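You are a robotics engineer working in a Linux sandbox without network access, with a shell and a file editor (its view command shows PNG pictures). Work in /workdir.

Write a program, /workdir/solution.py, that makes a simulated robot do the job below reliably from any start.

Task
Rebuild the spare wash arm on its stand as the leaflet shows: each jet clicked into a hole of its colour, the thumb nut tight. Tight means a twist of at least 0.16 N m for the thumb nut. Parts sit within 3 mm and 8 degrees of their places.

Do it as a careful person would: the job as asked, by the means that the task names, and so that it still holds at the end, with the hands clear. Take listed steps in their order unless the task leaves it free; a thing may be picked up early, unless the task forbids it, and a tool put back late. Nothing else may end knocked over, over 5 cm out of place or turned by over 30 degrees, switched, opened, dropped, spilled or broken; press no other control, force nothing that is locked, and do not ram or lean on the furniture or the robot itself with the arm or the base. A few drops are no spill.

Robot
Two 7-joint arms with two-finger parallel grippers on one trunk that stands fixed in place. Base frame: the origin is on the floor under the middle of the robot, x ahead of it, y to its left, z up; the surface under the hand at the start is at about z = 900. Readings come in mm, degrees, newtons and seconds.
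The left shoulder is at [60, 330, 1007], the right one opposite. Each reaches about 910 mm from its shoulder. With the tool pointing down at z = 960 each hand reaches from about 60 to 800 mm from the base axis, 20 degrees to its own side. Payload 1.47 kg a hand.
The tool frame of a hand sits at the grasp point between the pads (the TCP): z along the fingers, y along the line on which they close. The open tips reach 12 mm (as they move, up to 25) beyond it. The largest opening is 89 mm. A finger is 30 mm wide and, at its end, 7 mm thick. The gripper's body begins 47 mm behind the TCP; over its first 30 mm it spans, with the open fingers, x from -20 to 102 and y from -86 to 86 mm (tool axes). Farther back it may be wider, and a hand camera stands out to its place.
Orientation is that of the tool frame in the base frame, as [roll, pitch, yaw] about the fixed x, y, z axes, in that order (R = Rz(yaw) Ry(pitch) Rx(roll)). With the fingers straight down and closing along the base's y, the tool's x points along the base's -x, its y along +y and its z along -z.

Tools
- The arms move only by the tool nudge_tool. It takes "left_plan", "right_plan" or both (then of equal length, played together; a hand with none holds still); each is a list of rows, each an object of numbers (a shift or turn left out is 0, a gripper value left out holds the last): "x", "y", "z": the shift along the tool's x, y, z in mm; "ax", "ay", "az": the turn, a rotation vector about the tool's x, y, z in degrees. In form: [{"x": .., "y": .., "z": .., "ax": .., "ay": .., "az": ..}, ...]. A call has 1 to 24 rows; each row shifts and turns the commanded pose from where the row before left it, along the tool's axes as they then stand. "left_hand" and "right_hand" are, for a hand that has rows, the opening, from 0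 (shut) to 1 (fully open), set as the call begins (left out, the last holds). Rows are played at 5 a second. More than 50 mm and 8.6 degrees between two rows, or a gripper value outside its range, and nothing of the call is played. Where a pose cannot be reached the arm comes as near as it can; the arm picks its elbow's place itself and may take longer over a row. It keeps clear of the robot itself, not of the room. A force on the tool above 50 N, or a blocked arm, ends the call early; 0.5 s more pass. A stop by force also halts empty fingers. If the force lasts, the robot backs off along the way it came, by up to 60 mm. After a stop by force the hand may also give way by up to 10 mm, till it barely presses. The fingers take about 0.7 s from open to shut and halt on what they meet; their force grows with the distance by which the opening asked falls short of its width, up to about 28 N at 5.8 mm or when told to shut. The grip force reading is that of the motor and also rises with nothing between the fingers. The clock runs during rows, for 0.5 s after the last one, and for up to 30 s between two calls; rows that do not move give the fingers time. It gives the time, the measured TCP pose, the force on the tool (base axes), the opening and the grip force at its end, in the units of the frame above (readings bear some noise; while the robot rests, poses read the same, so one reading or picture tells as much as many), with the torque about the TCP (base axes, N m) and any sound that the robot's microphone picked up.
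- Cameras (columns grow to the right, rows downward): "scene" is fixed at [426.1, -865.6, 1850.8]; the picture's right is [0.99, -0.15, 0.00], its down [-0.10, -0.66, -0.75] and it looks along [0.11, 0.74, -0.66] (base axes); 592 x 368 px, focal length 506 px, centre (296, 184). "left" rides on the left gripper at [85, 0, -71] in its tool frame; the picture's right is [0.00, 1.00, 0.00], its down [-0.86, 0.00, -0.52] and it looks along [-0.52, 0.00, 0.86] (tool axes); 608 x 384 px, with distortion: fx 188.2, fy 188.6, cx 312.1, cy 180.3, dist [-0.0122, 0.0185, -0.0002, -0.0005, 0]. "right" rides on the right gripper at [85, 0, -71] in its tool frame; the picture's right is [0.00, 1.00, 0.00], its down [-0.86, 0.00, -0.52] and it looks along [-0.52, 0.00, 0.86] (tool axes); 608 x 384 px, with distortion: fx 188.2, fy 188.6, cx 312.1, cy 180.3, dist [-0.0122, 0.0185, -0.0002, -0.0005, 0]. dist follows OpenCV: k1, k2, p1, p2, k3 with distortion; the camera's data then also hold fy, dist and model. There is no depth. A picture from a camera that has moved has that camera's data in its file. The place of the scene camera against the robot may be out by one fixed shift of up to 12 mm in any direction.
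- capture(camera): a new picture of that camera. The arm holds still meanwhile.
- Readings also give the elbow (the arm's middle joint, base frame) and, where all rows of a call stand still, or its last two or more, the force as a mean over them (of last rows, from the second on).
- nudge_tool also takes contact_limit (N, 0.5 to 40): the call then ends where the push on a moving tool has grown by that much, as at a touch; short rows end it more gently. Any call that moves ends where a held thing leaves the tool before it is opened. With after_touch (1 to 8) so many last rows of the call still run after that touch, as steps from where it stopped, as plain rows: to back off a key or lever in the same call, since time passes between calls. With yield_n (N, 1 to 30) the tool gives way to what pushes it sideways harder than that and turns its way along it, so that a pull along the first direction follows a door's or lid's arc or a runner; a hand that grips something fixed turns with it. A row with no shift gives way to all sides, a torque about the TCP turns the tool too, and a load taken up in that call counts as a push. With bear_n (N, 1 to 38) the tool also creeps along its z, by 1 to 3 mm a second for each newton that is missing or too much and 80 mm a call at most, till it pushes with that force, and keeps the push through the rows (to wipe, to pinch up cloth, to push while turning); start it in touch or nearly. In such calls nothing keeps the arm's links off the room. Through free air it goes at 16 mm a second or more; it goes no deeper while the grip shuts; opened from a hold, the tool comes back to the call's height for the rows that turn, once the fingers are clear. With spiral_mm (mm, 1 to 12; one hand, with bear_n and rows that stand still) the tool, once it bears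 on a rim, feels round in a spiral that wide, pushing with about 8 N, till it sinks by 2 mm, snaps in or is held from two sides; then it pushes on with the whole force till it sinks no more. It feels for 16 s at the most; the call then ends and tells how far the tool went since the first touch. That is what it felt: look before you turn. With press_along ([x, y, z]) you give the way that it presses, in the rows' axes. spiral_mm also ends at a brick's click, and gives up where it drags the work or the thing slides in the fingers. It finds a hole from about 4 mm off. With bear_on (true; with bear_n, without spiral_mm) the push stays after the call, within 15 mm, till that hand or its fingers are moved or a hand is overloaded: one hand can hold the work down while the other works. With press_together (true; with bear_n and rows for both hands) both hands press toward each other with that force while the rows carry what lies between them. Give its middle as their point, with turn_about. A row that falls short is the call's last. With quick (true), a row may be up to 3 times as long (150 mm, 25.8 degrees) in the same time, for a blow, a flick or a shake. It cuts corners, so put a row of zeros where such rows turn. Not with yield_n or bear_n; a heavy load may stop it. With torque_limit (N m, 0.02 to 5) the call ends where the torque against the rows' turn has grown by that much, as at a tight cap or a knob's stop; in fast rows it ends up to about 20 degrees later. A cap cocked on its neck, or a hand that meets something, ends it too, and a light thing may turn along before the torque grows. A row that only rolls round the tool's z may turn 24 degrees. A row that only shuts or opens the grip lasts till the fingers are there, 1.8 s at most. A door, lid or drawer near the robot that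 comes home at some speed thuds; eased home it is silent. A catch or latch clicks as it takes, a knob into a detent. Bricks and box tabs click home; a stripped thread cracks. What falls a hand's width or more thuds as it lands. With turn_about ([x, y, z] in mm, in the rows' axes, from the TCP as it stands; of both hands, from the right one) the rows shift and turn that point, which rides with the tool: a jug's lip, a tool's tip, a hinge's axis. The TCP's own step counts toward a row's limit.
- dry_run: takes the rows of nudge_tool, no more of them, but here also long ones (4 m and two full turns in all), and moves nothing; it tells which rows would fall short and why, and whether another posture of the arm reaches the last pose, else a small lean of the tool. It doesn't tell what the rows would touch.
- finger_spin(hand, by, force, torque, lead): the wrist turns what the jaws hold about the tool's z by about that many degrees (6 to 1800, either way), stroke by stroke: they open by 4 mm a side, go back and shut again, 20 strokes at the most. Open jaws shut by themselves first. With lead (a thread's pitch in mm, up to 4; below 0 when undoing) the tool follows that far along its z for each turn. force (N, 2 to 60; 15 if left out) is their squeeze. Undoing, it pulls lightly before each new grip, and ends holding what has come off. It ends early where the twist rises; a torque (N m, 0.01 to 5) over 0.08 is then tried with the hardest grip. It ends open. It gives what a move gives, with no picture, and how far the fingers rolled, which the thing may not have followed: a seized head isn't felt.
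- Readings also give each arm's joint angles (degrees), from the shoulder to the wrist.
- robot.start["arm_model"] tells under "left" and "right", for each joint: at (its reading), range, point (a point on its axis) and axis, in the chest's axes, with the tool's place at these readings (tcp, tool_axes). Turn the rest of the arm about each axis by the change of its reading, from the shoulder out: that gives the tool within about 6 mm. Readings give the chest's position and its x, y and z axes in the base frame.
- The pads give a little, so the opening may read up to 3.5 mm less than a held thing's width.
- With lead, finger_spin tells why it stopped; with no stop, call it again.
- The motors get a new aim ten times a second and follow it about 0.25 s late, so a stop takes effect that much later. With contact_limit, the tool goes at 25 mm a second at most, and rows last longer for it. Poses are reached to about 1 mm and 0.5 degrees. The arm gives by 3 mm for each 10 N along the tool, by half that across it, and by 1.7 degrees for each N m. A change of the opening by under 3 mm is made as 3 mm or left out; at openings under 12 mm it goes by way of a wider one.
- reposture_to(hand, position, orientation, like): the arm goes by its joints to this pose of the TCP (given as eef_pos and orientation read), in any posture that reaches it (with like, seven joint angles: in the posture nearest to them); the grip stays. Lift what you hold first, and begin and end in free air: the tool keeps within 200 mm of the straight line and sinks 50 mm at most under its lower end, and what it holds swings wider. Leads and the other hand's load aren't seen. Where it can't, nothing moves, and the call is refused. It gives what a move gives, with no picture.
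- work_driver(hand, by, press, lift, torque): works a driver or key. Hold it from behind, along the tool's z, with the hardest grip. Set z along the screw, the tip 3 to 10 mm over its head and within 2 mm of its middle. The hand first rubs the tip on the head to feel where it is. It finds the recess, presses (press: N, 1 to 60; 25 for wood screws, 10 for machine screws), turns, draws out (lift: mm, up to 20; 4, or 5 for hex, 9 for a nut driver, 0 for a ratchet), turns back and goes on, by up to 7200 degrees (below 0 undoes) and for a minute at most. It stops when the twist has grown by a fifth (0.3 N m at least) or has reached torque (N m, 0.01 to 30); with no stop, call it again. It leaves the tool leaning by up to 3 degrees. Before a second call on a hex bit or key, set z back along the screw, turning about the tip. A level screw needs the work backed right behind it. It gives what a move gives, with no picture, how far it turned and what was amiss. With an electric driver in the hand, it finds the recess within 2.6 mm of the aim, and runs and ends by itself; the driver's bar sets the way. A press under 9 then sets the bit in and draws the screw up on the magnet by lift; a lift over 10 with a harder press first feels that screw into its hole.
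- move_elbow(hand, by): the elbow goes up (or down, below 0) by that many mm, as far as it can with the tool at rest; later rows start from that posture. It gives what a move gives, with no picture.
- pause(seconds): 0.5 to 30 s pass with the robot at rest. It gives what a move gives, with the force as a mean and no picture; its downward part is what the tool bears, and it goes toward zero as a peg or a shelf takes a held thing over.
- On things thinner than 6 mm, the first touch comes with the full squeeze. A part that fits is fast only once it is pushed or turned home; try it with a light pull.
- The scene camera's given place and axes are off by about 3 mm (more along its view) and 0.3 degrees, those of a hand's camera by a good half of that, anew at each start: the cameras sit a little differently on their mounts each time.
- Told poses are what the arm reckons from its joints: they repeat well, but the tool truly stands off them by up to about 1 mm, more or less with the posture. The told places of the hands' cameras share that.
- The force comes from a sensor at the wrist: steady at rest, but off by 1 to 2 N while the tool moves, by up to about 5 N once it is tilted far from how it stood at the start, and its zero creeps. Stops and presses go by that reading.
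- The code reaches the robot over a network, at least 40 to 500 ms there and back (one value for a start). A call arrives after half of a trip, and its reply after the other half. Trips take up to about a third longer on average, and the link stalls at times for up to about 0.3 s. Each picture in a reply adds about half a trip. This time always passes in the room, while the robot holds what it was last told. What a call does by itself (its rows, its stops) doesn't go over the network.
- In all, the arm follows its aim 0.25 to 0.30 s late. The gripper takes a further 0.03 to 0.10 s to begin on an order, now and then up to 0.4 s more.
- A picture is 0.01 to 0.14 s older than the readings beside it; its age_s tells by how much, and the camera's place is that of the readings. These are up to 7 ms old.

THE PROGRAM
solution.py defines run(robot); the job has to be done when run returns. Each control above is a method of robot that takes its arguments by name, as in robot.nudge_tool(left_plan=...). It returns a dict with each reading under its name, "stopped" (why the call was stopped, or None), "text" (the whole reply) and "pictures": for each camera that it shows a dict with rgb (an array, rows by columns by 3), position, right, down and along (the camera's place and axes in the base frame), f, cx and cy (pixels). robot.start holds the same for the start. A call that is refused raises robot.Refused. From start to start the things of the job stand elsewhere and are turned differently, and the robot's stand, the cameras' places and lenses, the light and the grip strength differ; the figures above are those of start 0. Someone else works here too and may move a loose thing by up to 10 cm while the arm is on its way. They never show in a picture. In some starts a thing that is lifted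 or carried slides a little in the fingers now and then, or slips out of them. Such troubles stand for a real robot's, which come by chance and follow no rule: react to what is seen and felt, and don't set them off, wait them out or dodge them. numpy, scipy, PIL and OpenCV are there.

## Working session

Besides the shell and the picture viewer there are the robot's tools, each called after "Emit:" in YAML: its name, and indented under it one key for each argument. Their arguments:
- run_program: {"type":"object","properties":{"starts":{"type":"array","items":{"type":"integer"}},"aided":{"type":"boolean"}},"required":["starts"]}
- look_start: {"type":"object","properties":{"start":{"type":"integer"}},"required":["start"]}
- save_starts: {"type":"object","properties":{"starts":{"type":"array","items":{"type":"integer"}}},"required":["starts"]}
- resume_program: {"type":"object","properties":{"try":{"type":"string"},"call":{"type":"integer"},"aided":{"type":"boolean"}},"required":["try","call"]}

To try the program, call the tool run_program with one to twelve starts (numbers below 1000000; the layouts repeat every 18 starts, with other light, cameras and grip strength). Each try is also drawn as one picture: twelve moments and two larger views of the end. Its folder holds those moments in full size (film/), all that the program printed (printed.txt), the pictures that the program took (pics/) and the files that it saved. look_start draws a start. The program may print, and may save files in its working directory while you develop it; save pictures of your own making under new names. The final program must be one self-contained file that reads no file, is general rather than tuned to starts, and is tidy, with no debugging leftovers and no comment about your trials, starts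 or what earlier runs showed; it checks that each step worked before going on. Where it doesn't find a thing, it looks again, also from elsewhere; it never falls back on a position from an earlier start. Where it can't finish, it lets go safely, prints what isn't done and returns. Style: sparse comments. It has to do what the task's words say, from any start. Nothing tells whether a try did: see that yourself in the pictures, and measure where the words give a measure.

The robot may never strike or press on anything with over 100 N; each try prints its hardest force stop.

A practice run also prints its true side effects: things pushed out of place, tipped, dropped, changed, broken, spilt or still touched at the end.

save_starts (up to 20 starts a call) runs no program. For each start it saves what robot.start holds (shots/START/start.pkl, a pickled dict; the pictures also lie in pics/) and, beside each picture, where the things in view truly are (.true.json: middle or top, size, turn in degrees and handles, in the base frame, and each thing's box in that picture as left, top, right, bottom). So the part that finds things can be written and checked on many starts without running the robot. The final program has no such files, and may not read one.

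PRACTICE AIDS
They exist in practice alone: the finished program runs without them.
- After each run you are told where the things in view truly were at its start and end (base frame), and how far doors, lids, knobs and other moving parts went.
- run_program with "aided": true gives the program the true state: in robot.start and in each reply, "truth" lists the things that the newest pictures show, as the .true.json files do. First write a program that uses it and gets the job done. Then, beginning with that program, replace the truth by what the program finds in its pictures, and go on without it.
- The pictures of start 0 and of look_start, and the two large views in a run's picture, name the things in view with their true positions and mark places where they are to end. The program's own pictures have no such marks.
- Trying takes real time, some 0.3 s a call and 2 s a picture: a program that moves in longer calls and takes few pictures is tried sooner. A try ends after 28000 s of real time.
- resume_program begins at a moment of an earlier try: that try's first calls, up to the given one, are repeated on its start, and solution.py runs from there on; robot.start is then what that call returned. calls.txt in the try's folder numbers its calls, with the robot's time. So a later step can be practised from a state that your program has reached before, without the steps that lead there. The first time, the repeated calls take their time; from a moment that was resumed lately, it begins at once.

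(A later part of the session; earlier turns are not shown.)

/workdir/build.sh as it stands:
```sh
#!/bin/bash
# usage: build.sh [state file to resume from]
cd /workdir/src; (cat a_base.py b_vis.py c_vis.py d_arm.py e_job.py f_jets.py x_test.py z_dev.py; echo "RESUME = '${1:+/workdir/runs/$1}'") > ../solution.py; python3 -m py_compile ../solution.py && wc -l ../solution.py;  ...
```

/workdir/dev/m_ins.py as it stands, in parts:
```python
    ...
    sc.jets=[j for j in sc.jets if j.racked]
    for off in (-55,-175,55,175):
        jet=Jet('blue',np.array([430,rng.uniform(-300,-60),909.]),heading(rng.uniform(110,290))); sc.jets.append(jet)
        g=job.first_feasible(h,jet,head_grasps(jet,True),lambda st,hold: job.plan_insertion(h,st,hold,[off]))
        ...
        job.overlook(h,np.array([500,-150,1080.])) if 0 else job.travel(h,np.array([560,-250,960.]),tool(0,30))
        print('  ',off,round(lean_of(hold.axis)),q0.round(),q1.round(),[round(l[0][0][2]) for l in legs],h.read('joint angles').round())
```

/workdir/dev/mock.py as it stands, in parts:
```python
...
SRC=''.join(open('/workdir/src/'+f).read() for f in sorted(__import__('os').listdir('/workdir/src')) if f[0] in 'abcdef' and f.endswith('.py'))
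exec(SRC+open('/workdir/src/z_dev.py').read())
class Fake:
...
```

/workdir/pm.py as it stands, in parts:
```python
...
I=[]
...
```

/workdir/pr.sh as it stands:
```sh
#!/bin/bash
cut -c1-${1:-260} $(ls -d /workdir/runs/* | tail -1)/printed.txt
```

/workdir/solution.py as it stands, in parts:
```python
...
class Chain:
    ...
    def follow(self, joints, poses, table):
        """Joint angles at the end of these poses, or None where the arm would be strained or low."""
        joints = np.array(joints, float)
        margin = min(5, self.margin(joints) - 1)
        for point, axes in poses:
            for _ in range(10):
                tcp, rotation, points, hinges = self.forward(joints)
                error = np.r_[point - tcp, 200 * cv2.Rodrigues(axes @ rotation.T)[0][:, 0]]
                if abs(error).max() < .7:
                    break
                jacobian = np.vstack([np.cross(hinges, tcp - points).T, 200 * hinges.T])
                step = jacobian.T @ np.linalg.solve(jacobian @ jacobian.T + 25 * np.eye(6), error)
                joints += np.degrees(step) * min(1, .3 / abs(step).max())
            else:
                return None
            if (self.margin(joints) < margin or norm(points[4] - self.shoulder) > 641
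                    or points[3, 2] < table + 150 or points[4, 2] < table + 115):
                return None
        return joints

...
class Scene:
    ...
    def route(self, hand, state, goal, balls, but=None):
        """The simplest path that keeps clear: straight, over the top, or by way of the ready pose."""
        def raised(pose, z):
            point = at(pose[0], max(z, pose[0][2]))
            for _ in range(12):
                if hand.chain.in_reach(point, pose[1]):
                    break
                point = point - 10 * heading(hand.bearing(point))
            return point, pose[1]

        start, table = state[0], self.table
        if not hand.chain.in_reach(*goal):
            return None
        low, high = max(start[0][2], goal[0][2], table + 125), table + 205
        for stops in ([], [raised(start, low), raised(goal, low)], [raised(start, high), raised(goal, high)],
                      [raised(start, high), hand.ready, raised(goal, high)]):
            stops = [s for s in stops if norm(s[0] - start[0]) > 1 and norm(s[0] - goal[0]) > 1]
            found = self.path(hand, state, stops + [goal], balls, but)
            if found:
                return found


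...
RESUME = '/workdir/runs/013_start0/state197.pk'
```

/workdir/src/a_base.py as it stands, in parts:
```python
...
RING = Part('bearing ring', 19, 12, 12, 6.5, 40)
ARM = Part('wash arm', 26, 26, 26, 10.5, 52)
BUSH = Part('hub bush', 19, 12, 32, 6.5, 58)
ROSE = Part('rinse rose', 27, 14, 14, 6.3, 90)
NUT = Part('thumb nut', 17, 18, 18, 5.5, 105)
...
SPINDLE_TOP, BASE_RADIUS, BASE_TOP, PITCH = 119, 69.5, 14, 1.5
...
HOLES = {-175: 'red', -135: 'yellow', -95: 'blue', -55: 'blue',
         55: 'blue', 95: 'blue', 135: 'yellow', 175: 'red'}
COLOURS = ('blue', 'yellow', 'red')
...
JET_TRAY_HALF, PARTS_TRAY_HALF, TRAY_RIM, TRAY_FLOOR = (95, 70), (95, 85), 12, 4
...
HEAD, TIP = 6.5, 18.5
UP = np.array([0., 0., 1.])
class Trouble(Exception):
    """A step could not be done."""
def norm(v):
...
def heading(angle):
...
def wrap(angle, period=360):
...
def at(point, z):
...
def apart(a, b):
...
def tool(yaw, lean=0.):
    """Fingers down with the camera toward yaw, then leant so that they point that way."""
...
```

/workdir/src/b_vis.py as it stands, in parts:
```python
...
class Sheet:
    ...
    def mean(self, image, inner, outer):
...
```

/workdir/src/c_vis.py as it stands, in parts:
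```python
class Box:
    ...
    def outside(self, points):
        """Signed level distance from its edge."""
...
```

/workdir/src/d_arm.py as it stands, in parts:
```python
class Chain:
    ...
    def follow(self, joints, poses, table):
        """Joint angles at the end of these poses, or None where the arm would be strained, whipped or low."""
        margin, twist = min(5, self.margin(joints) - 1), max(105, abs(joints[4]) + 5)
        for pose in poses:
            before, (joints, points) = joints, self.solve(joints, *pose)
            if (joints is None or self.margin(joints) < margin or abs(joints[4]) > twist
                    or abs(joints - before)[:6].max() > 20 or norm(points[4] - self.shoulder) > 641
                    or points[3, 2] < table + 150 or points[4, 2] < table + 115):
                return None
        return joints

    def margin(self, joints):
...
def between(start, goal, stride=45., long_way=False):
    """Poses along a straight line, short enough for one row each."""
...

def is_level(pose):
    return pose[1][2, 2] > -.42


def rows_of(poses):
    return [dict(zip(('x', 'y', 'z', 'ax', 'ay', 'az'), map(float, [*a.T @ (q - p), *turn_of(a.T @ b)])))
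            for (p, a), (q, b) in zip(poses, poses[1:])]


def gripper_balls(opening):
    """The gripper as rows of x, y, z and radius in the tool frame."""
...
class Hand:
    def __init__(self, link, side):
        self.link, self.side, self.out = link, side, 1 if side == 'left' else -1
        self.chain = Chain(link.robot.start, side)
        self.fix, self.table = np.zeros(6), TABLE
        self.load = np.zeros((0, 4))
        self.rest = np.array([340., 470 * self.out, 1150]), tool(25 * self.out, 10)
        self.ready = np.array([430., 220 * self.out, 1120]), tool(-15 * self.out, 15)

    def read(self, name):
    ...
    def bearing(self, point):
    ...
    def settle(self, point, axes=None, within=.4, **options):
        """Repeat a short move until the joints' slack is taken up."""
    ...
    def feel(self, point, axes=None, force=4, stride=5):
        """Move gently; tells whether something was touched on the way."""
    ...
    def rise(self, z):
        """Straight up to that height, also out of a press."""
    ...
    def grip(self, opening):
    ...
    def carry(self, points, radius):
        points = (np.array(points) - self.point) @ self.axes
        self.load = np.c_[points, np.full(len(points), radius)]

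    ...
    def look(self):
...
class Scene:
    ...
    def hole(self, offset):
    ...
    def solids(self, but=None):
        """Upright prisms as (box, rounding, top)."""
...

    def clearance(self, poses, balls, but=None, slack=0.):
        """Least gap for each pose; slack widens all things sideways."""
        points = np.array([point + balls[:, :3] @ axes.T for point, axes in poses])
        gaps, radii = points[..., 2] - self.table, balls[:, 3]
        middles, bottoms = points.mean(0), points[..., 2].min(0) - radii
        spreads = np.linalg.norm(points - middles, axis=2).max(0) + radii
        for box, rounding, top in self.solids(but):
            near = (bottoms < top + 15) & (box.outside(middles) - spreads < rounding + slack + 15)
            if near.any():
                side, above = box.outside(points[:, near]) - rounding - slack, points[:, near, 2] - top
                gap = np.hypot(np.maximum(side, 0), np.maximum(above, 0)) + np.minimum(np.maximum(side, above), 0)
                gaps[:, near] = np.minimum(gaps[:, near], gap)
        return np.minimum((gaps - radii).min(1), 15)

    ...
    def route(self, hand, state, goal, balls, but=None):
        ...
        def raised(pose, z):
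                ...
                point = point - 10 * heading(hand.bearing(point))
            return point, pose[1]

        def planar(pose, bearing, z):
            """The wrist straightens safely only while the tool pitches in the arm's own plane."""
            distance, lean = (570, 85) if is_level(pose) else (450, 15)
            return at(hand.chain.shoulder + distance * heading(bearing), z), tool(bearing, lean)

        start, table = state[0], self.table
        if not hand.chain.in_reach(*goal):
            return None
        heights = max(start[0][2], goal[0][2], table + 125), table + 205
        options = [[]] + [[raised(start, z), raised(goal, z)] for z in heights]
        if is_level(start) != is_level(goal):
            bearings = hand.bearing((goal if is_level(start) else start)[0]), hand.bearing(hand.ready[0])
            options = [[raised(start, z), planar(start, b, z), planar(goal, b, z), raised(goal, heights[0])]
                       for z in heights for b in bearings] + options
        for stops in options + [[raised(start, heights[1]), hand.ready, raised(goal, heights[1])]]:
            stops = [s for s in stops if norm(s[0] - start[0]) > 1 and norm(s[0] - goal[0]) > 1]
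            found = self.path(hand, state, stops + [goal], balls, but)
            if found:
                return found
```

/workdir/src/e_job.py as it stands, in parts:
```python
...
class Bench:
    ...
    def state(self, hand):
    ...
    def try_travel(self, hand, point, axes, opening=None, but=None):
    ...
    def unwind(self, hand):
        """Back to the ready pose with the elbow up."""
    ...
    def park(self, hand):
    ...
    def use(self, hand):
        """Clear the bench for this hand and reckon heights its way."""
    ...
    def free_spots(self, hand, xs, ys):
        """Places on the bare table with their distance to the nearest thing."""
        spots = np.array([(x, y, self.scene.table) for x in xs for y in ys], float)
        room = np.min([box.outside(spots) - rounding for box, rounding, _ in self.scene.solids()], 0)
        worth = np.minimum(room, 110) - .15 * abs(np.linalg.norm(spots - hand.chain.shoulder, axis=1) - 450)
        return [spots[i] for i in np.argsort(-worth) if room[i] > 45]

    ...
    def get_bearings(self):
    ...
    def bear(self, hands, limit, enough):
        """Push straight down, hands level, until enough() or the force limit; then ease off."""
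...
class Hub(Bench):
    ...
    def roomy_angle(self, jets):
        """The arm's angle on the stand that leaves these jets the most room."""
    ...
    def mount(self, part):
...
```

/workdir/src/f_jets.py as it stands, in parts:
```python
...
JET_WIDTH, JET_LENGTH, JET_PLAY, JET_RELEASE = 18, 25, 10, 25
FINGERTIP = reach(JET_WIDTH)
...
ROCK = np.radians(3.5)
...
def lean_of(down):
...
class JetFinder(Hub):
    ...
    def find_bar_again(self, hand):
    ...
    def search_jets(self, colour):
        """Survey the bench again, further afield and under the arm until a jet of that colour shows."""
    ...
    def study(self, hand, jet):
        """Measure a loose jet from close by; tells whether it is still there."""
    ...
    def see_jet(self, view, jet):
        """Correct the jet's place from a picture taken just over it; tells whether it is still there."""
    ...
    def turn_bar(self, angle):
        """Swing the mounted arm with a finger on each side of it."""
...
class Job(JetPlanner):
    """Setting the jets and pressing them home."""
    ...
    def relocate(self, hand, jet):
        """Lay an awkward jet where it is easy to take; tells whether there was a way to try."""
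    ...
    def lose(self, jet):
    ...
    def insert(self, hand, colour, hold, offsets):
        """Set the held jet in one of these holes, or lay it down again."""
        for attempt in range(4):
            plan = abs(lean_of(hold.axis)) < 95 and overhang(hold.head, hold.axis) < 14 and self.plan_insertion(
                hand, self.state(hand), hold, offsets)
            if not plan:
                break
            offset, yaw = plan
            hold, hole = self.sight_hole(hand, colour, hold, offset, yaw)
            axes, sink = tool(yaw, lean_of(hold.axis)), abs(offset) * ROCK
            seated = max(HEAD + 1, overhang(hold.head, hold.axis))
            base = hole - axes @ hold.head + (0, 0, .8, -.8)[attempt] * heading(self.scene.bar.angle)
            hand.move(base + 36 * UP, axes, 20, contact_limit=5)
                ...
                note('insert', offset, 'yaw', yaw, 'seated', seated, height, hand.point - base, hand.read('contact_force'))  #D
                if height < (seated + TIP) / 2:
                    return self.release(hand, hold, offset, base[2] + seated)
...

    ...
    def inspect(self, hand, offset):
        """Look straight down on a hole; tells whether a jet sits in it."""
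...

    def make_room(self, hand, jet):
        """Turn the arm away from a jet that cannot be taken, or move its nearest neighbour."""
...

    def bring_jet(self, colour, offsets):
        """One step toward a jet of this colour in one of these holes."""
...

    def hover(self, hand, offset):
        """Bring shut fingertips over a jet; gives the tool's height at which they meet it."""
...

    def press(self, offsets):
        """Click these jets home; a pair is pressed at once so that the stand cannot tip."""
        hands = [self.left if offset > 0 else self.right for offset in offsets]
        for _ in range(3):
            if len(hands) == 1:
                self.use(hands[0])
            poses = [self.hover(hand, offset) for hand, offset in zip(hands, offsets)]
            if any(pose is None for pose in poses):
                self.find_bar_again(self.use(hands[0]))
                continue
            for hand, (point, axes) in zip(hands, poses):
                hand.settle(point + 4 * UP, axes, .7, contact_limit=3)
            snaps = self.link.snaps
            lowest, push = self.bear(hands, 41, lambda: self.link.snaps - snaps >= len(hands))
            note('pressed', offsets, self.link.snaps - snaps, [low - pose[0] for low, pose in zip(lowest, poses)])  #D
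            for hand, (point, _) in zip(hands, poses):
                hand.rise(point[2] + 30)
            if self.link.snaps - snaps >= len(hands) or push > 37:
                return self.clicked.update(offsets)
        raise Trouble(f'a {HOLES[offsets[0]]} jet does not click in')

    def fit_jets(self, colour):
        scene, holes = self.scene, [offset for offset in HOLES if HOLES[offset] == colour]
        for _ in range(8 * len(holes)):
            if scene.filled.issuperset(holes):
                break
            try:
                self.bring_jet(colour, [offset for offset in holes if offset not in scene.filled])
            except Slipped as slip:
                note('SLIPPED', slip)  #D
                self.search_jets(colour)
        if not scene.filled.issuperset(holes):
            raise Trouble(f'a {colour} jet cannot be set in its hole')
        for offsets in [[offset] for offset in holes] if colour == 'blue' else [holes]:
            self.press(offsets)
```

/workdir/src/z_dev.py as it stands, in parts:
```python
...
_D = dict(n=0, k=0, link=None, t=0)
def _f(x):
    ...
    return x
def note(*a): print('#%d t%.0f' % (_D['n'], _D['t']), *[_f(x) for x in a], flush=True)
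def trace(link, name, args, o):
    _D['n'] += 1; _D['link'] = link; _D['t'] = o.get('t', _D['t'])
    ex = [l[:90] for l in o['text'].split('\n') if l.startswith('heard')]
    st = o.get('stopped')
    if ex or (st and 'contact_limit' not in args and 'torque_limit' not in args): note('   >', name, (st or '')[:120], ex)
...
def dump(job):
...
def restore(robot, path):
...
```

```bash
cd /workdir; python3 - <<'E'
p='src/d_arm.py'; s=open(p).read()
def rep(a,b,n=1):
    global s
    assert s.count(a)>=1,a
    s=s.replace(a,b)
def between_(a,b): return s[s.index(a):s.index(b)]
rep(between_("        def planar(","        start, table = state[0]"),"")
rep(between_("        heights = max(start","            stops = [s for s in stops"),'''        low, high = max(start[0][2], goal[0][2], table + 125), table + 205
        for stops in ([], [raised(start, low), raised(goal, low)], [raised(start, high), raised(goal, high)],
                      [raised(start, high), hand.ready, raised(goal, high)]):
''')
rep(between_("def is_level(","def rows_of("),"")
rep("margin, twist = min(5, self.margin(joints) - 1), max(105, abs(joints[4]) + 5)","margin = min(5, self.margin(joints) - 1)\n        twists = np.maximum([50, 115], abs(joints[[2, 4]]) + 8)")
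rep("abs(joints[4]) > twist\n","(abs(joints[[2, 4]]) > twists).any()\n")
open(p,'w').write(s)
p='dev/m_ins.py'; s=open(p).read()
rep("    for off in (-55,-175,55,175):\n","    for off in (-55,-95,-135,-175,55,175):\n        if abs(h.read('joint angles')[2])>25: job.unwind(h)\n")
rep("print('  ',off,round(lean_of(hold.axis)),q0.round(),q1.round(),","print('  ',off,round(lean_of(hold.axis)),'sq',round(yaw-sc.bar.angle+90),'br',round(yaw-h.bearing(sc.hole(o))),q0.round(),q1.round(),")
open(p,'w').write(s)
E
python3 dev/m_ins.py 0 0 3 11 15 | cut -c1-200
```

```text
layout 0 bar 114 [ 18.4 -29.5 -1.2 123.9 -1.3 70.6  2.6]
   -55 80 sq 45 br 36 [ 33.  -9.  -4. 128. -11.  65. -64.] [  32.   16.  -22.  116.  108.   63. -130.] [1020] [ 11.  -8.  -1. 139. -14.  20.  22.]
   -95 80 sq 45 br 40 [ 15.  -7.  10. 127.  13.  60.  88.] [  10.   17.   -3.  113.  101.   63. -130.] [1020] [ -2.  -8.  11. 139. -10.  20.  18.]
   -135 80 sq 45 br 43 [  3.  -6.  23. 125.  14.  61.  83.] [  -6.   19.   10.  110.   95.   63. -129.] [1020] [-14.  -9.  24. 139.  -5.  19.  15.]
   -175 80 sq 30 br 31 [ -9.  -5.  32. 122.  12.  67.  56.] [ -10.   11.   15.  121.  111.   51. -136.] [1020] [-31. -11.  41. 139.   4.  19.   8.]
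      ! unwind right [ 560. -250. 960.] [-30.6 -10.8 40.7 139.4  3.9 19.3  8.1]
   55 80 sq -15 br -32 [ 22.   4.  10. 112.   0.  74.   5.] [  39.   17.   21.  114. -113.   58.  131.] [1020] [ 28.  -9. -19. 139. -21.  21.  26.]
   175 80 sq -15 br -41 [ 35.  -7. -20. 124.  -1.  72.  10.] [  56.   30.   17.   95. -105.   66.  123.] [1020] [ 30.  -9. -21. 139. -21.  21.  27.]
layout 3 bar 120 [ 18.4 -29.5 -1.2 123.9 -1.3 70.6  2.6]
   -55 80 sq 30 br 38 [ 27.  -1.   2. 119.  -4.  72. -23.] [  23.    8.  -26.  126.  104.   66. -133.] [1020] [ -1.  -8.  10. 139. -10.  20.  19.]
   -95 80 sq 30 br 41 [  0. -10.  12. 128.  11.  67.  53.] [   0.   11.   -7.  121.   99.   67. -131.] [1020] [-15.  -9.  25. 139.  -4.  19.  14.]
      ! unwind right [ 560. -250. 960.] [-15.2 -9.1 25. 139.4 -4.3 19.3 14.2]
   -135 80 sq 30 br 44 [ 21.   1.   8. 116.   1.  73.   4.] [   3.   16.  -15.  116.   97.   72. -130.] [1020] [ -7.  -9.  17. 139.  -8.  19.  17.]
   -175 80 sq 30 br 48 [ -1.  -6.  16. 123.   1.  73.  -3.] [ -14.   20.   -1.  109.   92.   72. -128.] [1020] [-19.  -9.  29. 139.  -3.  19.  13.]
      ! unwind right [ 560. -250. 960.] [-18.8 -9.4 28.7 139.4 -2.6 19.3 13. ]
   55 80 sq -45 br -47 [ 32.   0.   7. 118.  -9.  68. -56.] [ 47.  15.  15. 116. -94.  76. 130.] [1020] [ 36.  -9. -26. 139. -23.  21.  28.]
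      ! unwind right [ 560. -250. 960.] [ 35.5 -9. -26.3 138.6 -23.2 21.2 28.1]
   175 80 sq -45 br -57 [ 19.  -6.   0. 123.  -2.  72. -13.] [ 49.  30.  30.  99. -94.  93. 125.] [1020] [ 19.  -8. -10. 139. -17.  20.  24.]
layout 11 bar 98 [ 18.4 -29.5 -1.2 123.9 -1.3 70.6  2.6]
   -55 80 sq -15 br -35 [ 30.   2.   5. 115.  -6.  71. -34.] [  26.   -7.   30.  141. -101.   61.  136.] [1020] [ 33.  -9. -23. 139. -22.  21.  27.]
   -95 80 sq -30 br -46 [ 50. -15. -28. 132. -17.  67. -57.] [ 46.   3.  13. 131. -89.  77. 133.] [1020] [ 43. -10. -34. 138. -26.  22.  30.]
      ! unwind right [ 560. -250. 960.] [ 43.  -9.6 -33.8 138.3 -26.2 21.7 30.3]
   -135 80 sq 60 br 47 [  9.  -9.  -4. 126.   2.  72.  14.] [  13.    2.  -28.  132.   88.   79. -133.] [1020] [ -8.  -9.  18. 139.  -7.  19.  16.]
   -175 80 sq 45 br 36 [ -4.  -8.  14. 125.   2.  72.  -2.] [  10.  -11.  -24.  145.   97.   63. -135.] [1020] [-21. -10.  31. 139.  -2.  19.  12.]
      ! unwind right [ 560. -250. 960.] [-21.  -9.6 30.9 139.4 -1.6 19.3 12.2]
   55 80 sq -30 br -60 [ 14.  -1.  12. 119.   9.  68.  50.] [ 44.  27.  32. 103. -90.  96. 128.] [1020] [ 21.  -8. -11. 139. -18.  20.  24.]
   175 80 sq -15 br -53 [ 24.  -9. -17. 126.  -2.  72.   5.] [ 47.  32.  35.  98. -99.  90. 124.] [1020] [ 20.  -8. -10. 139. -18.  20.  24.]
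layout 15 bar 104 [ 18.4 -29.5 -1.2 123.9 -1.3 70.6  2.6]
   -55 75 sq -15 br -35 [ 20.  -6.  -6. 123.  -8.  76. -26.] [  29.   14.   24.  115. -105.   56.  126.] [1022] [ 20.  -8. -11. 139. -18.  20.  24.]
   -95 80 sq -15 br -32 [ 33.   5.  -1. 111.   4.  73.  21.] [  41.   10.    9.  122. -112.   55.  135.] [1020] [ 39.  -9. -29. 138. -24.  21.  29.]
      ! unwind right [ 560. -250. 960.] [ 38.6 -9.2 -29.3 138.5 -24.4 21.4 29. ]
   -135 80 sq -30 br -43 [ 22.   6.  12. 109.   1.  74.  14.] [ 41.  17.  13. 113. -98.  70. 129.] [1020] [ 30.  -9. -21. 139. -21.  21.  27.]
   -175 80 sq -30 br -40 [ 42.  -5. -19. 123.  -5.  72. -17.] [  48.   13.    0.  118. -100.   64.  131.] [1020] [ 41.  -9. -32. 138. -25.  22.  30.]
      ! unwind right [ 560. -250. 960.] [ 41.2 -9.4 -31.9 138.4 -25.5 21.6 29.7]
   55 80 sq -15 br -43 [ 32.   3.   9. 115. -10.  68. -56.] [ 58.  27.   7.  99. -99.  65. 125.] [1020] [ 39.  -9. -29. 138. -24.  21.  29.]
      ! unwind right [ 560. -250. 960.] [ 38.5 -9.2 -29.3 138.5 -24.4 21.4 29. ]
   175 80 sq 0 br -35 [ 25.  -6.   0. 125.  -7.  70. -38.] [  50.   33.   20.   92. -111.   59.  122.] [1020] [ 26.  -8. -17. 139. -20.  21.  26.]
```

```bash
cd /workdir; ./build.sh 013_start0/state197.pk
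```

```text
2001 ../solution.py
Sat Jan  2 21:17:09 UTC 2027
```

Emit:
resume_program:
  try: "013_start0"
  call: 197
  aided: true

```text
start 0: the program ran to its end; ended at 1384 s after 675 calls; force stops 0; side effects: none; picture: runs/015_start0/film.png
truly, at the start (base frame, mm): spindle stand middle [640.0, 106.0, 959.0], turned -87.0 degrees; bearing ring middle [589.0, 250.0, 906.0], turned 27.0 degrees; spare wash arm middle [495.0, 82.0, 913.0], turned -87.0 degrees; hub bush middle [675.0, 350.0, 920.0], turned -90.0 degrees; rinse rose middle [675.0, 428.0, 911.0], turned -90.0 degrees; thumb nut middle [585.0, 430.0, 913.0], turned -90.0 degrees; spray jet middle [607.0, -246.0, 920.0], turned -91.0 degrees; spray jet middle [585.0, -89.0, 909.0], turned -143.0 degrees; spray jet middle [593.0, -124.0, 909.0], turned 97.0 degrees; spray jet middle [652.0, -247.0, 920.0], turned -91.0 degrees; spray jet middle [699.0, -192.0, 920.0], turned -91.0 degrees; spray jet middle [562.0, -245.0, 920.0], turned -91.0 degrees; spray jet middle [697.0, -248.0, 920.0], turned -91.0 degrees; spray jet middle [642.0, -136.0, 909.0], turned -28.0 degrees; jet tray middle [631.0, -218.0, 910.0], turned -91.0 degrees
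truly, at the end (base frame, mm): spindle stand middle [641.0, 106.0, 959.0], turned -87.0 degrees; spare wash arm middle [641.0, 106.0, 965.0], turned 76.0 degrees; rinse rose middle [641.0, 106.0, 997.0], turned 172.0 degrees; thumb nut middle [641.0, 107.0, 1014.0], turned 80.0 degrees; spray jet middle [653.0, 160.0, 975.0], turned -117.0 degrees; spray jet middle [618.0, 14.0, 975.0], turned 149.0 degrees; spray jet middle [609.0, -25.0, 975.0], turned 108.0 degrees; spray jet middle [599.0, -64.0, 976.0], turned -119.0 degrees; spray jet middle [663.0, 199.0, 975.0], turned -118.0 degrees; spray jet middle [628.0, 53.0, 975.0], turned -105.0 degrees; spray jet middle [672.0, 237.0, 975.0], turned -91.0 degrees; spray jet middle [642.0, -136.0, 909.0], turned -28.0 degrees; jet tray middle [631.0, -218.0, 910.0], turned -91.0 degrees; hub parts tray middle [630.0, 390.0, 911.0], turned -90.0 degrees
9 t938 bar 5.51 [-0.4 -0.1 0. ] 111.6 0.52
#636 t949    err jet [-0.4 -0.5 0.1] tilt 90 90
#640 t957 bar 5.5 [-0.2 -0.5 0. ] 111.6 0.52
#649 t977 bar 5.22 [0.5 0.7 0. ] 77.1 0.2
#650 t980 unwind right [ 340.9 -470.2 1150.6] [ 17.9 -44.2 -25. 121.1 -21.  90.6 20.9]
#652 t985 unwound [ 15.5 -29.6  1.1 123.9  0.  70.6  1.5]
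#660 t992    err jet [-0.4 -0.5 0.1] tilt 90 90
#664 t1001 bar 5.27 [0.2 0.3 0. ] 76.96 0.12
#673 t1020 bar 5.49 [-0.5 -1.  0. ] 110.96 0.64
#680 t1031    err jet [-0.5 -0.4 0.1] tilt 90 90
#684 t1039 bar 5.5 [0.1 0.2 0. ] 110.88 0.56
#693 t1059 bar 5.22 [0.4 0.5 0. ] 76.4 0.0
#694 t1062 unwind right [ 338.1 -468.1 1150.9] [ 17.7 -44.8 -24.4 121.5 -21.1 90.9 21.6]
#696 t1065 unwound [ 15.6 -29.5  1. 123.9  0.  70.7  1.3]
#704 t1073    err jet [-0.3 -0.5 0.1] tilt 90 90
#708 t1080 bar 5.27 [0. 0.2 0. ] 76.4 0.12
#717 t1100 bar 5.57 [-0.5 -0.7 0. ] 111.26 0.52
#724 t1109    err jet [-0.5 -0.5 0.1] tilt 90 90
#728 t1117 bar 5.46 [0. 0. 0.] 111.34 0.64
#737 t1137 bar 5.28 [0.5 0.8 0. ] 75.96 0.08
#738 t1140 unwind right [ 338.4 -468.8 1151.3] [ 16.9 -44.3 -24.3 121.3 -20.6 90.8 21. ]
#740 t1145 unwound [ 15.6 -29.4  0.9 123.7  0.1 70.8  1.2]
#748 t1154    err jet [-0.4 -0.6 0.1] tilt 90 90
#752 t1162 bar 5.27 [-0.1 -0.2 0. ] 75.96 0.12
#761 t1182 bar 5.5 [-0.4 -0.8 0. ] 110.66 0.64
#768 t1191    err jet [-0.2 -0.5 0.1] tilt 90 90
#772 t1199 bar 5.51 [0. 0.2 0. ] 110.6 0.6
#781 t1218 bar 5.2 [0.5 0.8 0. ] 77.6 0.0
#782 t1221 unwind right [ 339.7 -470.2 1148.9] [ 16.5 -44.1 -24.6 121.5 -20.2 90.1 20.2]
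#784 t1225 unwound [ 15.3 -29.6  1.2 124.  -0.1 70.5  1.6]
#792 t1233    err jet [-0.4 -0.6 0.1] tilt 90 90
#796 t1241 bar 5.24 [-0.1 -0.2 0. ] 77.6 0.0
#805 t1260 bar 5.45 [-0.4 -1.  0. ] 110.82 0.52
#812 t1271    err jet [-0.4 -0.4 0.1] tilt 90 90
#816 t1279 bar 5.52 [0.1 0.1 0. ] 110.82 0.6
#825 t1298 bar 5.29 [0.4 0.5 0. ] 76.8 0.32
#826 t1301 unwind right [ 337.9 -468.3 1150.8] [ 18. -45.1 -24.5 121.7 -21.4 90.8 21.6]
#828 t1304 unwound [ 15.4 -29.5  1.1 124.  0.  70.6  1.7]
#836 t1312    err jet [-0.4 -0.4 0.1] tilt 90 90
#840 t1320 bar 5.26 [0. 0. 0.] 76.8 0.12
#849 t1339 bar 5.46 [-0.6 -0.7 0. ] 110.8 0.68
#856 t1349    err jet [-0.6 -0.5 0.1] tilt 90 90
#860 t1357 bar 5.49 [-0.1 0.  0. ] 110.8 0.68
#869 t1376 bar 5.28 [1.1 1. 0. ] 76.1 0.08
#870 t1379 unwind right [ 338.4 -468.3 1150.8] [ 17. -44.4 -24.2 121.4 -20.7 90.8 21.2]
#872 t1384 unwound [ 15.5 -29.6  1. 123.9  0.1 70.7  1.5]
#872 t1384 TROUBLE a red jet cannot be set in its hole
```

```bash
cd /workdir; ./pr.sh 150 | head -150 | grep -v ' bar ' | sed 's/^#//'; python3 pm.py v/a.png 1.5 2 150,30,450,330 runs/015_start0/p63{4,6}.pkl runs/015_start0/p6{58,60}.pkl 2>&1 | tail -1
```

```text
197 t0 HUB DONE
206 t361 jets [bR bR bL bR yL yR rR rL]
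212 t369    err jet [-0.1 0.3 0.1] tilt 90 90
212 t369 grasp blue [589.7 -85. 909.1] 18 yaw 37.0 lean -0.0 90.0 [-5. 0. 21.]
215 t373 over jet 0.94 [0.4 0.7 0. ]
215 t373    err jet [0.2 1.1 0.1] tilt 90 90
218 t378 took False [0.1 0.6 0.4] 18.0 [-0.4 0.  2.6]
229 t392    err jet [0.4 0.2 0.1] tilt 90 90
229 t392 grasp blue [422.6 -92.7 909.1] 18 yaw 31.04 lean -10.0 80.0 [-5. -0. 20.2]
232 t396 over jet 0.86 [0. 0.3 0. ]
232 t396    err jet [0.4 0.6 0.1] tilt 90 90
244 t407 took False [0.1 0.4 0.3] 17.5 [-0.3 -0.8 0.2]
248 t413 in hand 0.9 [ 0.1 0.1 -0.1] -0.53
248 t413    err jet [ 0.5 -0.6 1.2] tilt 1 0
248 t413 hole -95 [674.6 18. 974.8] [ 0.1 -0.3 0. ]
251 t420 insert -95 yaw -8.54 seated 10.54 14.89 [0.4 0.2 9.1] [-1.4 0.7 1.9]
252 t422 insert -95 yaw -8.54 seated 10.54 12.29 [0.5 0.1 6.5] [-1.2 1.3 6.1]
258 t427 sits -95 0.94 [ 0.2 -0.4 0. ]
258 t427 grasp blue [ 562.9 -244.9 926.6] 18 yaw -0.0 lean 30.0 30.0 [-10. -0. 21.]
261 t431 over jet 0.9 [-0.7 0.3 0. ]
261 t431    err jet [0.2 0.4 0.6] tilt 0 0
267 t438 took False [ 0. -0.1 -0.2] 18.0 [-0.6 -0.9 1.3]
271 t442 in hand 0.8 [0.1 0. 0.6] 0.43
271 t442    err jet [ 0.5 -0.4 -0.2] tilt 1 0
271 t442 hole -55 [660.1 55.9 974.1] [ 0.1 -0.1 0. ]
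279 t452 insert -55 yaw 21.58 seated 7.5 10.34 [-0.1 -0.3 7. ] [-0.9 -0.9 2.4]
285 t457 sits -55 0.96 [ 0.1 -0.1 0. ]
285 t457 unwind right [ 621.4  41.3 1034.6] [ 64.2 20.6 -33.9 94.9  7.2 37.8  8.7]
287 t461 unwound [ 15.6 -29.6  1. 124.  0.  70.5  1.7]
287 t461 grasp blue [ 608.2 -245.9 926.6] 18 yaw 15.0 lean 30.0 30.0 [-10. -0. 21.]
290 t465 over jet 0.9 [-1.1 0.1 0. ]
290 t465    err jet [ 0.1 0.2 -0.4] tilt 0 0
298 t473 took False [-0.1 0.4 -0.4] 17.5 [-0.8 -0.8 1.2]
304 t481 in hand 0.8 [0.3 0. 0.8] 0.37
304 t481    err jet [ 0.5 -0.3 0.2] tilt 0 0
304 t481 hole 55 [620. 158.3 973.9] [ 0. -0.1 0. ]
310 t490 insert 55 yaw 21.4 seated 7.5 10.87 [-0. -0.3 7.5] [-0.8 -1.4 1.7]
316 t496 sits 55 0.96 [ 0.5 -0.5 0. ]
316 t496 grasp blue [ 699.7 -191.6 926.6] 18 yaw 15.0 lean 30.0 30.0 [-10. -0. 21.]
321 t503 over jet 0.91 [-0.9 -0.5 0. ]
321 t503    err jet [-0.2 -0.1 -0.4] tilt 0 0
325 t508 took False [-0.2 0.3 -0. ] 17.5 [-0.9 -1.1 1.1]
331 t515 in hand 0.84 [0.1 0.4 0.4] 0.87
331 t515    err jet [ 0.3 -0.7 -0.3] tilt 1 0
331 t515 hole 95 [605.2 195.6 973.3] [ 0.2 -0.5 0. ]
336 t523 insert 95 yaw 21.4 seated 7.5 12.91 [0.7 0.1 7.1] [-0.4 -1.5 1.9]
342 t529 sits 95 0.96 [ 0.3 -0.5 0. ]
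355 t546    > nudge_tool  [heard: snap]
355 t546 bear [19.] [30.] [10.4] [[-0.9 -2. ]]
356 t548 pressed [-95] 1 [[ 1.  0.6 -6.2]]
367 t560    > nudge_tool  [heard: snap]
367 t560 bear [16.6] [25.] [7.2] [[-0.9 -3.7]]
368 t562 pressed [-55] 1 [[ 1.6 -0.3 -3.4]]
382 t584    > nudge_tool  [heard: snap]
382 t584 bear [28.2] [30.] [8.1] [[-4.6 4.5]]
383 t586 pressed [55] 1 [[ 2.4 0.9 -3.9]]
393 t597    > nudge_tool  [heard: snap]
393 t597 bear [13.3] [20.] [9.6] [[-2.7 3.2]]
394 t598 pressed [95] 1 [[ 1.7 1.2 -5.6]]
402 t609    err jet [0.3 0.1 0.1] tilt 90 90
402 t609 grasp yellow [ 599.2 -123.  909.1] 25 yaw 97.95 lean 0.0 -90.0 [-10.  6.  19.4]
405 t614 over jet 0.9 [-0.8 0.2 0. ]
405 t614    err jet [-0.6 0.2 0.1] tilt 90 90
413 t624 took False [-0.2 -0.1 0.2] 24.8 [-1.4 -0.9 0.8]
424 t639    err jet [0.6 0.4 0.1] tilt 90 90
424 t639 grasp yellow [420.6 -90.6 909.1] 18 yaw 0.24 lean -10.0 80.0 [-5.  0. 20.2]
427 t642 over jet 0.9 [ 0.5 -0.  0. ]
427 t642    err jet [1.1 0.4 0.1] tilt 90 90
437 t652 took False [0.2 0.8 0.6] 17.2 [-1.1 -0.8 0.3]
441 t658 in hand 0.78 [-0.1 0.1 0.9] -2.4
441 t658    err jet [0.3 1. 0.3] tilt 3 1
441 t658 hole -135 [686.2 -21.2 974.4] [0.3 0.7 0. ]
447 t669 insert -135 yaw 65.3 seated 10.17 14.41 [0.2 0.5 6.2] [ 0. -1.2 3.2]
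448 t670 insert -135 yaw 65.3 seated 10.17 12.61 [-0.4 0.5 4.4] [-0.9 -0.9 8.5]
454 t676 sits -135 0.89 [0.8 2.3 0. ]
454 t676 grasp yellow [ 698.7 -247.8 926.6] 18 yaw -0.0 lean 30.0 30.0 [-10. -0. 21.]
457 t680 over jet 0.89 [-1.3 -0.4 0. ]
457 t680    err jet [ 0.3 -0.2 -0.4] tilt 0 0
463 t687 took False [-0.2 -0.4 0.3] 18.0 [-1. -0.6 0.7]
469 t694 in hand 0.83 [-0.1 0.2 0.4] 0.14
469 t694    err jet [ 0.4 0.1 -0.1] tilt 0 0
469 t694 hole 135 [597. 234.8 976.6] [-0. -0. 0.]
477 t705 insert 135 yaw 33.38 seated 7.5 8.88 [0.7 0.3 0.6] [-0.4 -1.  2.4]
483 t711 sits 135 0.97 [-0.1 -0.4 0. ]
500 t733    > nudge_tool  [heard: snap]
502 t736    > nudge_tool  [heard: snap]
502 t736 bear [27. 28.9] [32.6 27.4] [4.8 6.6] [[-6.3 -3.2] [-7.3 2.4]]
503 t738 pressed [-135 135] 2 [[ 0.6 0. -1.1] [ 0.5 0.6 -2.6]]
513 t751    err jet [-0.5 -0.5 0.1] tilt 90 90
527 t781 unwind right [ 338.3 -468.7 1150. ] [ 19.8 -45.7 -25.5 121.7 -22.3 91.1 22.6]
529 t785 unwound [ 15.6 -29.7  0.8 124.2  0.1 70.2  1.3]
537 t794    err jet [-0.3 -0.4 0.1] tilt 90 90
551 t824 grasp red [ 652.8 -246.7 926.6] 18 yaw 15.0 lean 30.0 30.0 [-10. -0. 21.]
554 t828 over jet 0.9 [-0.5 -0.2 0. ]
554 t828    err jet [0.3 0.1 0.6] tilt 0 0
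568 t842 took False [ 0.3 -0.5 0.1] 17.2 [-0.7 -1.  0.4]
572 t846 in hand 0.81 [0.2 0.4 0.2] 2.97
572 t846    err jet [-0.5 -0. -0.3] tilt 3 1
572 t846 hole -175 [703.5 -57.5 974.8] [-0.3 0.6 0. ]
580 t856 insert -175 yaw 21.06 seated 7.5 12.01 [ 1. -0.1 1.3] [-0.7 -1.2 2.2]
586 t863 sits -175 0.96 [-0.2 2.5 0. ]
592 t868    err jet [-0.3 -0.5 0.1] tilt 90 90
606 t899 unwind right [ 339.3 -469.1 1150.7] [ 30.3 -49.3 -29.7 120.8 -27.9 94.6 28.7]
608 t903 unwound [ 15.5 -29.6  1. 124.  0.1 70.4  1.2]
616 t911    err jet [-0.1 -0.4 0.1] tilt 90 90
636 t949    err jet [-0.4 -0.5 0.1] tilt 90 90
650 t980 unwind right [ 340.9 -470.2 1150.6] [ 17.9 -44.2 -25. 121.1 -21.  90.6 20.9]
652 t985 unwound [ 15.5 -29.6  1.1 123.9  0.  70.6  1.5]
660 t992    err jet [-0.4 -0.5 0.1] tilt 90 90
680 t1031    err jet [-0.5 -0.4 0.1] tilt 90 90
694 t1062 unwind right [ 338.1 -468.1 1150.9] [ 17.7 -44.8 -24.4 121.5 -21.1 90.9 21.6]
696 t1065 unwound [ 15.6 -29.5  1. 123.9  0.  70.7  1.3]
704 t1073    err jet [-0.3 -0.5 0.1] tilt 90 90
FileNotFoundError: [Errno 2] No such file or directory: 'runs/015_start0/p634.pkl'
```

```bash
cd /workdir; python3 - <<'E'
p='src/f_jets.py'; s=open(p).read()
def rep(a,b,n=1):
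    global s
    assert s.count(a)>=1,a
    s=s.replace(a,b)
def between_(a,b): return s[s.index(a):s.index(b)]
rep("if height < (seated + TIP) / 2:","if height < TIP - 3.5:")
rep(between_("    def make_room(","    def bring_jet("),'''    def drag(self, hand, jet):
        """Straddle a jet that lies against a rim and draw it into the open; tells whether there was a way."""
        scene, start = self.scene, at(jet.head, self.scene.table + TRAY_RIM + 1.5 + FINGERTIP)

        def room(angle, distance):
            return scene.room(start + distance * heading(angle), jet)

        for angle in sorted(range(0, 360, 15), key=lambda a: 15 * abs(heading(a) @ jet.axis) - room(a, 35) - room(a, 15)):
            for yaw in sorted((angle - 90, angle + 90), key=lambda y: abs(wrap(y - hand.bearing(start)))):
                axes, shift = tool(yaw), 35 * heading(angle)
                if (room(angle, 8) > room(angle, 0) + 2 and jet.head[2] < scene.table + 12
                        and scene.clearance(between((start, axes), (start + shift, axes), 6), gripper_balls(28), jet, 1).min() > .5
                        and self.try_travel(hand, start + 30 * UP, axes, 28)):
                    note('drag', jet.colour, jet.head, angle)  #D
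                    if not self.see_jet(hand.look(), jet):
                        self.lose(jet)
                        return True
                    hand.settle(at(jet.head, start[2] + 10), axes, contact_limit=3)
                    hand.feel(at(jet.head, start[2] - .5), axes, 3, 2)
                    hand.grip(JET_WIDTH + 2)
                    hand.feel(hand.point + shift, axes, 6, 3)
                    jet.head = at(hand.point, jet.head[2])
                    hand.grip(30)
                    hand.rise(start[2] + 30)
                    return True
        return False

    def make_room(self, hand, jet):
        """Free a jet that cannot be taken: turn the arm away, drag the jet out or move a neighbour."""
        scene = self.scene
        self.misses.append(jet.head)
        angle = self.roomy_angle([jet])
        if abs(angle - scene.bar.angle) > 6 and scene.bar.outside(jet.head) < 70:
            return self.turn_bar(angle)
        if self.drag(hand, jet):
            return None
        for other in sorted((j for j in scene.jets if j is not jet and not j.racked), key=lambda j: norm(j.head - jet.head)):
            if norm(other.head - jet.head) < 60 and self.study(hand, other):
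                if self.relocate(hand, other) or self.drag(hand, other):
                    return None
        if scene.bar.outside(jet.head) < 130:
            self.turn_bar(76 if scene.bar.angle > 96 else 116)
        self.unwind(self.use(hand))

''')
s=s[:s.index("    def press(self")]+'''    def press(self, offsets):
        """Click these jets home; a pair is pressed at once so that the stand cannot tip."""
        hands = [self.left if offset > 0 else self.right for offset in offsets]
        if len(hands) == 1:
            self.use(hands[0])
        poses = [self.hover(hand, offset) for hand, offset in zip(hands, offsets)]
        if any(pose is None for pose in poses):
            return self.find_bar_again(self.use(hands[0]))
        for hand, (point, axes) in zip(hands, poses):
            hand.settle(point + 4 * UP, axes, .7, contact_limit=3)
        snaps = self.link.snaps
        lowest, push = self.bear(hands, 41, lambda: self.link.snaps - snaps >= len(hands))
        sunk = np.mean([point[2] - low[2] for low, (point, _) in zip(lowest, poses)])
        note('pressed', offsets, self.link.snaps - snaps, sunk)  #D
        for hand, (point, _) in zip(hands, poses):
            hand.rise(point[2] + 30)
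        if self.link.snaps - snaps >= len(hands) or push > 37 and -1 < sunk < 5 + abs(sum(offsets)) * ROCK:
            return self.clicked.update(offsets)
        for hand, offset in zip(hands, offsets):
            if not self.inspect(self.use(hand), offset):
                self.scene.filled.remove(offset)

    def fit_jets(self, colour):
        holes = [offset for offset in HOLES if HOLES[offset] == colour]
        for _ in range(12 * len(holes)):
            empty = [offset for offset in holes if offset not in self.scene.filled]
            loose = [offset for offset in holes if offset not in self.clicked]
            try:
                if empty:
                    self.bring_jet(colour, empty)
                elif loose:
                    self.press(loose[:1] if colour == 'blue' else holes)
                else:
                    return
            except Slipped as slip:
                note('SLIPPED', slip)  #D
                self.search_jets(colour)
        raise Trouble(f'a {colour} jet does not go in')

    def rebuild(self):
        self.get_bearings()
        for part in (RING, ARM, BUSH, ROSE, NUT):
            dump(self)  #D
            self.mount(part)
        dump(self)  #D
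        self.search_jets(COLOURS[0])
        for colour in COLOURS:
            self.fit_jets(colour)
            dump(self)  #D

    def left_to_do(self):
        return ([part.name for part in (RING, ARM, BUSH, ROSE, NUT) if part not in self.scene.mounted]
                + [f'{colour} jet' for offset, colour in HOLES.items() if offset not in self.clicked])

    def stand_down(self, hand):
        """Put back what the hand holds, let go and withdraw."""
        if len(hand.load):
            point, axes = hand.origin
            on_spindle = apart(hand.point, self.scene.stand) < 30 and hand.point[2] < self.scene.table + SPINDLE_TOP + 22
            if not on_spindle:
                self.try_travel(hand, point + 40 * UP, axes)
                hand.feel(at(hand.point, self.scene.table + 10))
            hand.grip(hand.opening + 12)
        if norm(hand.point - hand.rest[0]) > 20:
            hand.rise(self.scene.table + 170)
            self.park(hand)


def run(robot):
    job = Job(robot)
    try:
        job.rebuild()
    except (Trouble, robot.Refused) as trouble:
        print(f'Stopped, as {trouble}. Not done: {", ".join(job.left_to_do())}.')
    for hand in (job.left, job.right):
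        try:
            job.stand_down(hand)
        except (Trouble, robot.Refused) as trouble:
            print(f'The {hand.side} hand is not parked: {trouble}.')
'''
open(p,'w').write(s)
p='src/d_arm.py'; s=open(p).read()
rep("        self.load = np.zeros((0, 4))\n        self.rest","        self.load, self.origin = np.zeros((0, 4)), None\n        self.rest")
rep("        self.load = np.c_[points, np.full(len(points), radius)]","        self.load, self.origin = np.c_[points, np.full(len(points), radius)], self.pose")
rep("    def clearance(",'''    def room(self, points, but=None):
        """Level distance to the nearest thing."""
        return np.min([box.outside(points) - rounding for box, rounding, _ in self.solids(but)], 0)

    def clearance(''')
open(p,'w').write(s)
p='src/e_job.py'; s=open(p).read()
rep("np.min([box.outside(spots) - rounding for box, rounding, _ in self.scene.solids()], 0)","self.scene.room(spots)")
open(p,'w').write(s)
E
cat > src/x_test.py <<'E'

_run = run
def run(robot):
    if not RESUME:
        _run(robot)
        return note('END')
    job = restore(robot, RESUME)
    try:
        for part in (RING, ARM, BUSH, ROSE, NUT):
            if part not in job.scene.mounted:
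                job.mount(part)
                dump(job)
        for colour in COLOURS:
            if not any(HOLES[o] == colour for o in job.clicked):
                if not job.scene.filled:
                    job.search_jets(colour)
                job.fit_jets(colour)
                dump(job)
    except Trouble as e:
        note('TROUBLE', e)
    for hand in (job.left, job.right):
        job.stand_down(hand)
    note('END')
E
python3 - <<'E'
p='/workdir/src/z_dev.py'; s=open(p).read()
s=s.replace("def note(*a): print('#%d t%.0f' % (_D['n'], _D['t']), *[_f(x) for x in a], flush=True)",
"""def note(*a):
    line = ' '.join(['#%d t%.0f' % (_D['n'], _D['t']), *[str(_f(x)) for x in a]])
    open('log.txt', 'a').write(line + '\\n')
    if str(a[0]).isupper(): print(line[:100], flush=True)""")
open(p,'w').write(s)
E
cat > pr.sh <<'E'
#!/bin/bash
# usage: pr.sh run-folder-prefix [width]
for d in /workdir/runs/$1*; do echo "== $d"; cut -c2-${2:-170} $d/log.txt; done
E
sed -i "s#^exec(SRC+open.*#exec(SRC+open('/workdir/src/z_dev.py').read()); note=lambda *a: print(*[_f(x) for x in a])#" dev/mock.py
ls runs/015_start0/*.pk; ./build.sh 015_start0/$(cd runs/015_start0; ls state*.pk | tail -1)
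```

```text
runs/015_start0/state197.pk
runs/015_start0/state395.pk
runs/015_start0/state505.pk
2083 ../solution.py
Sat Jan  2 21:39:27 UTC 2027
```

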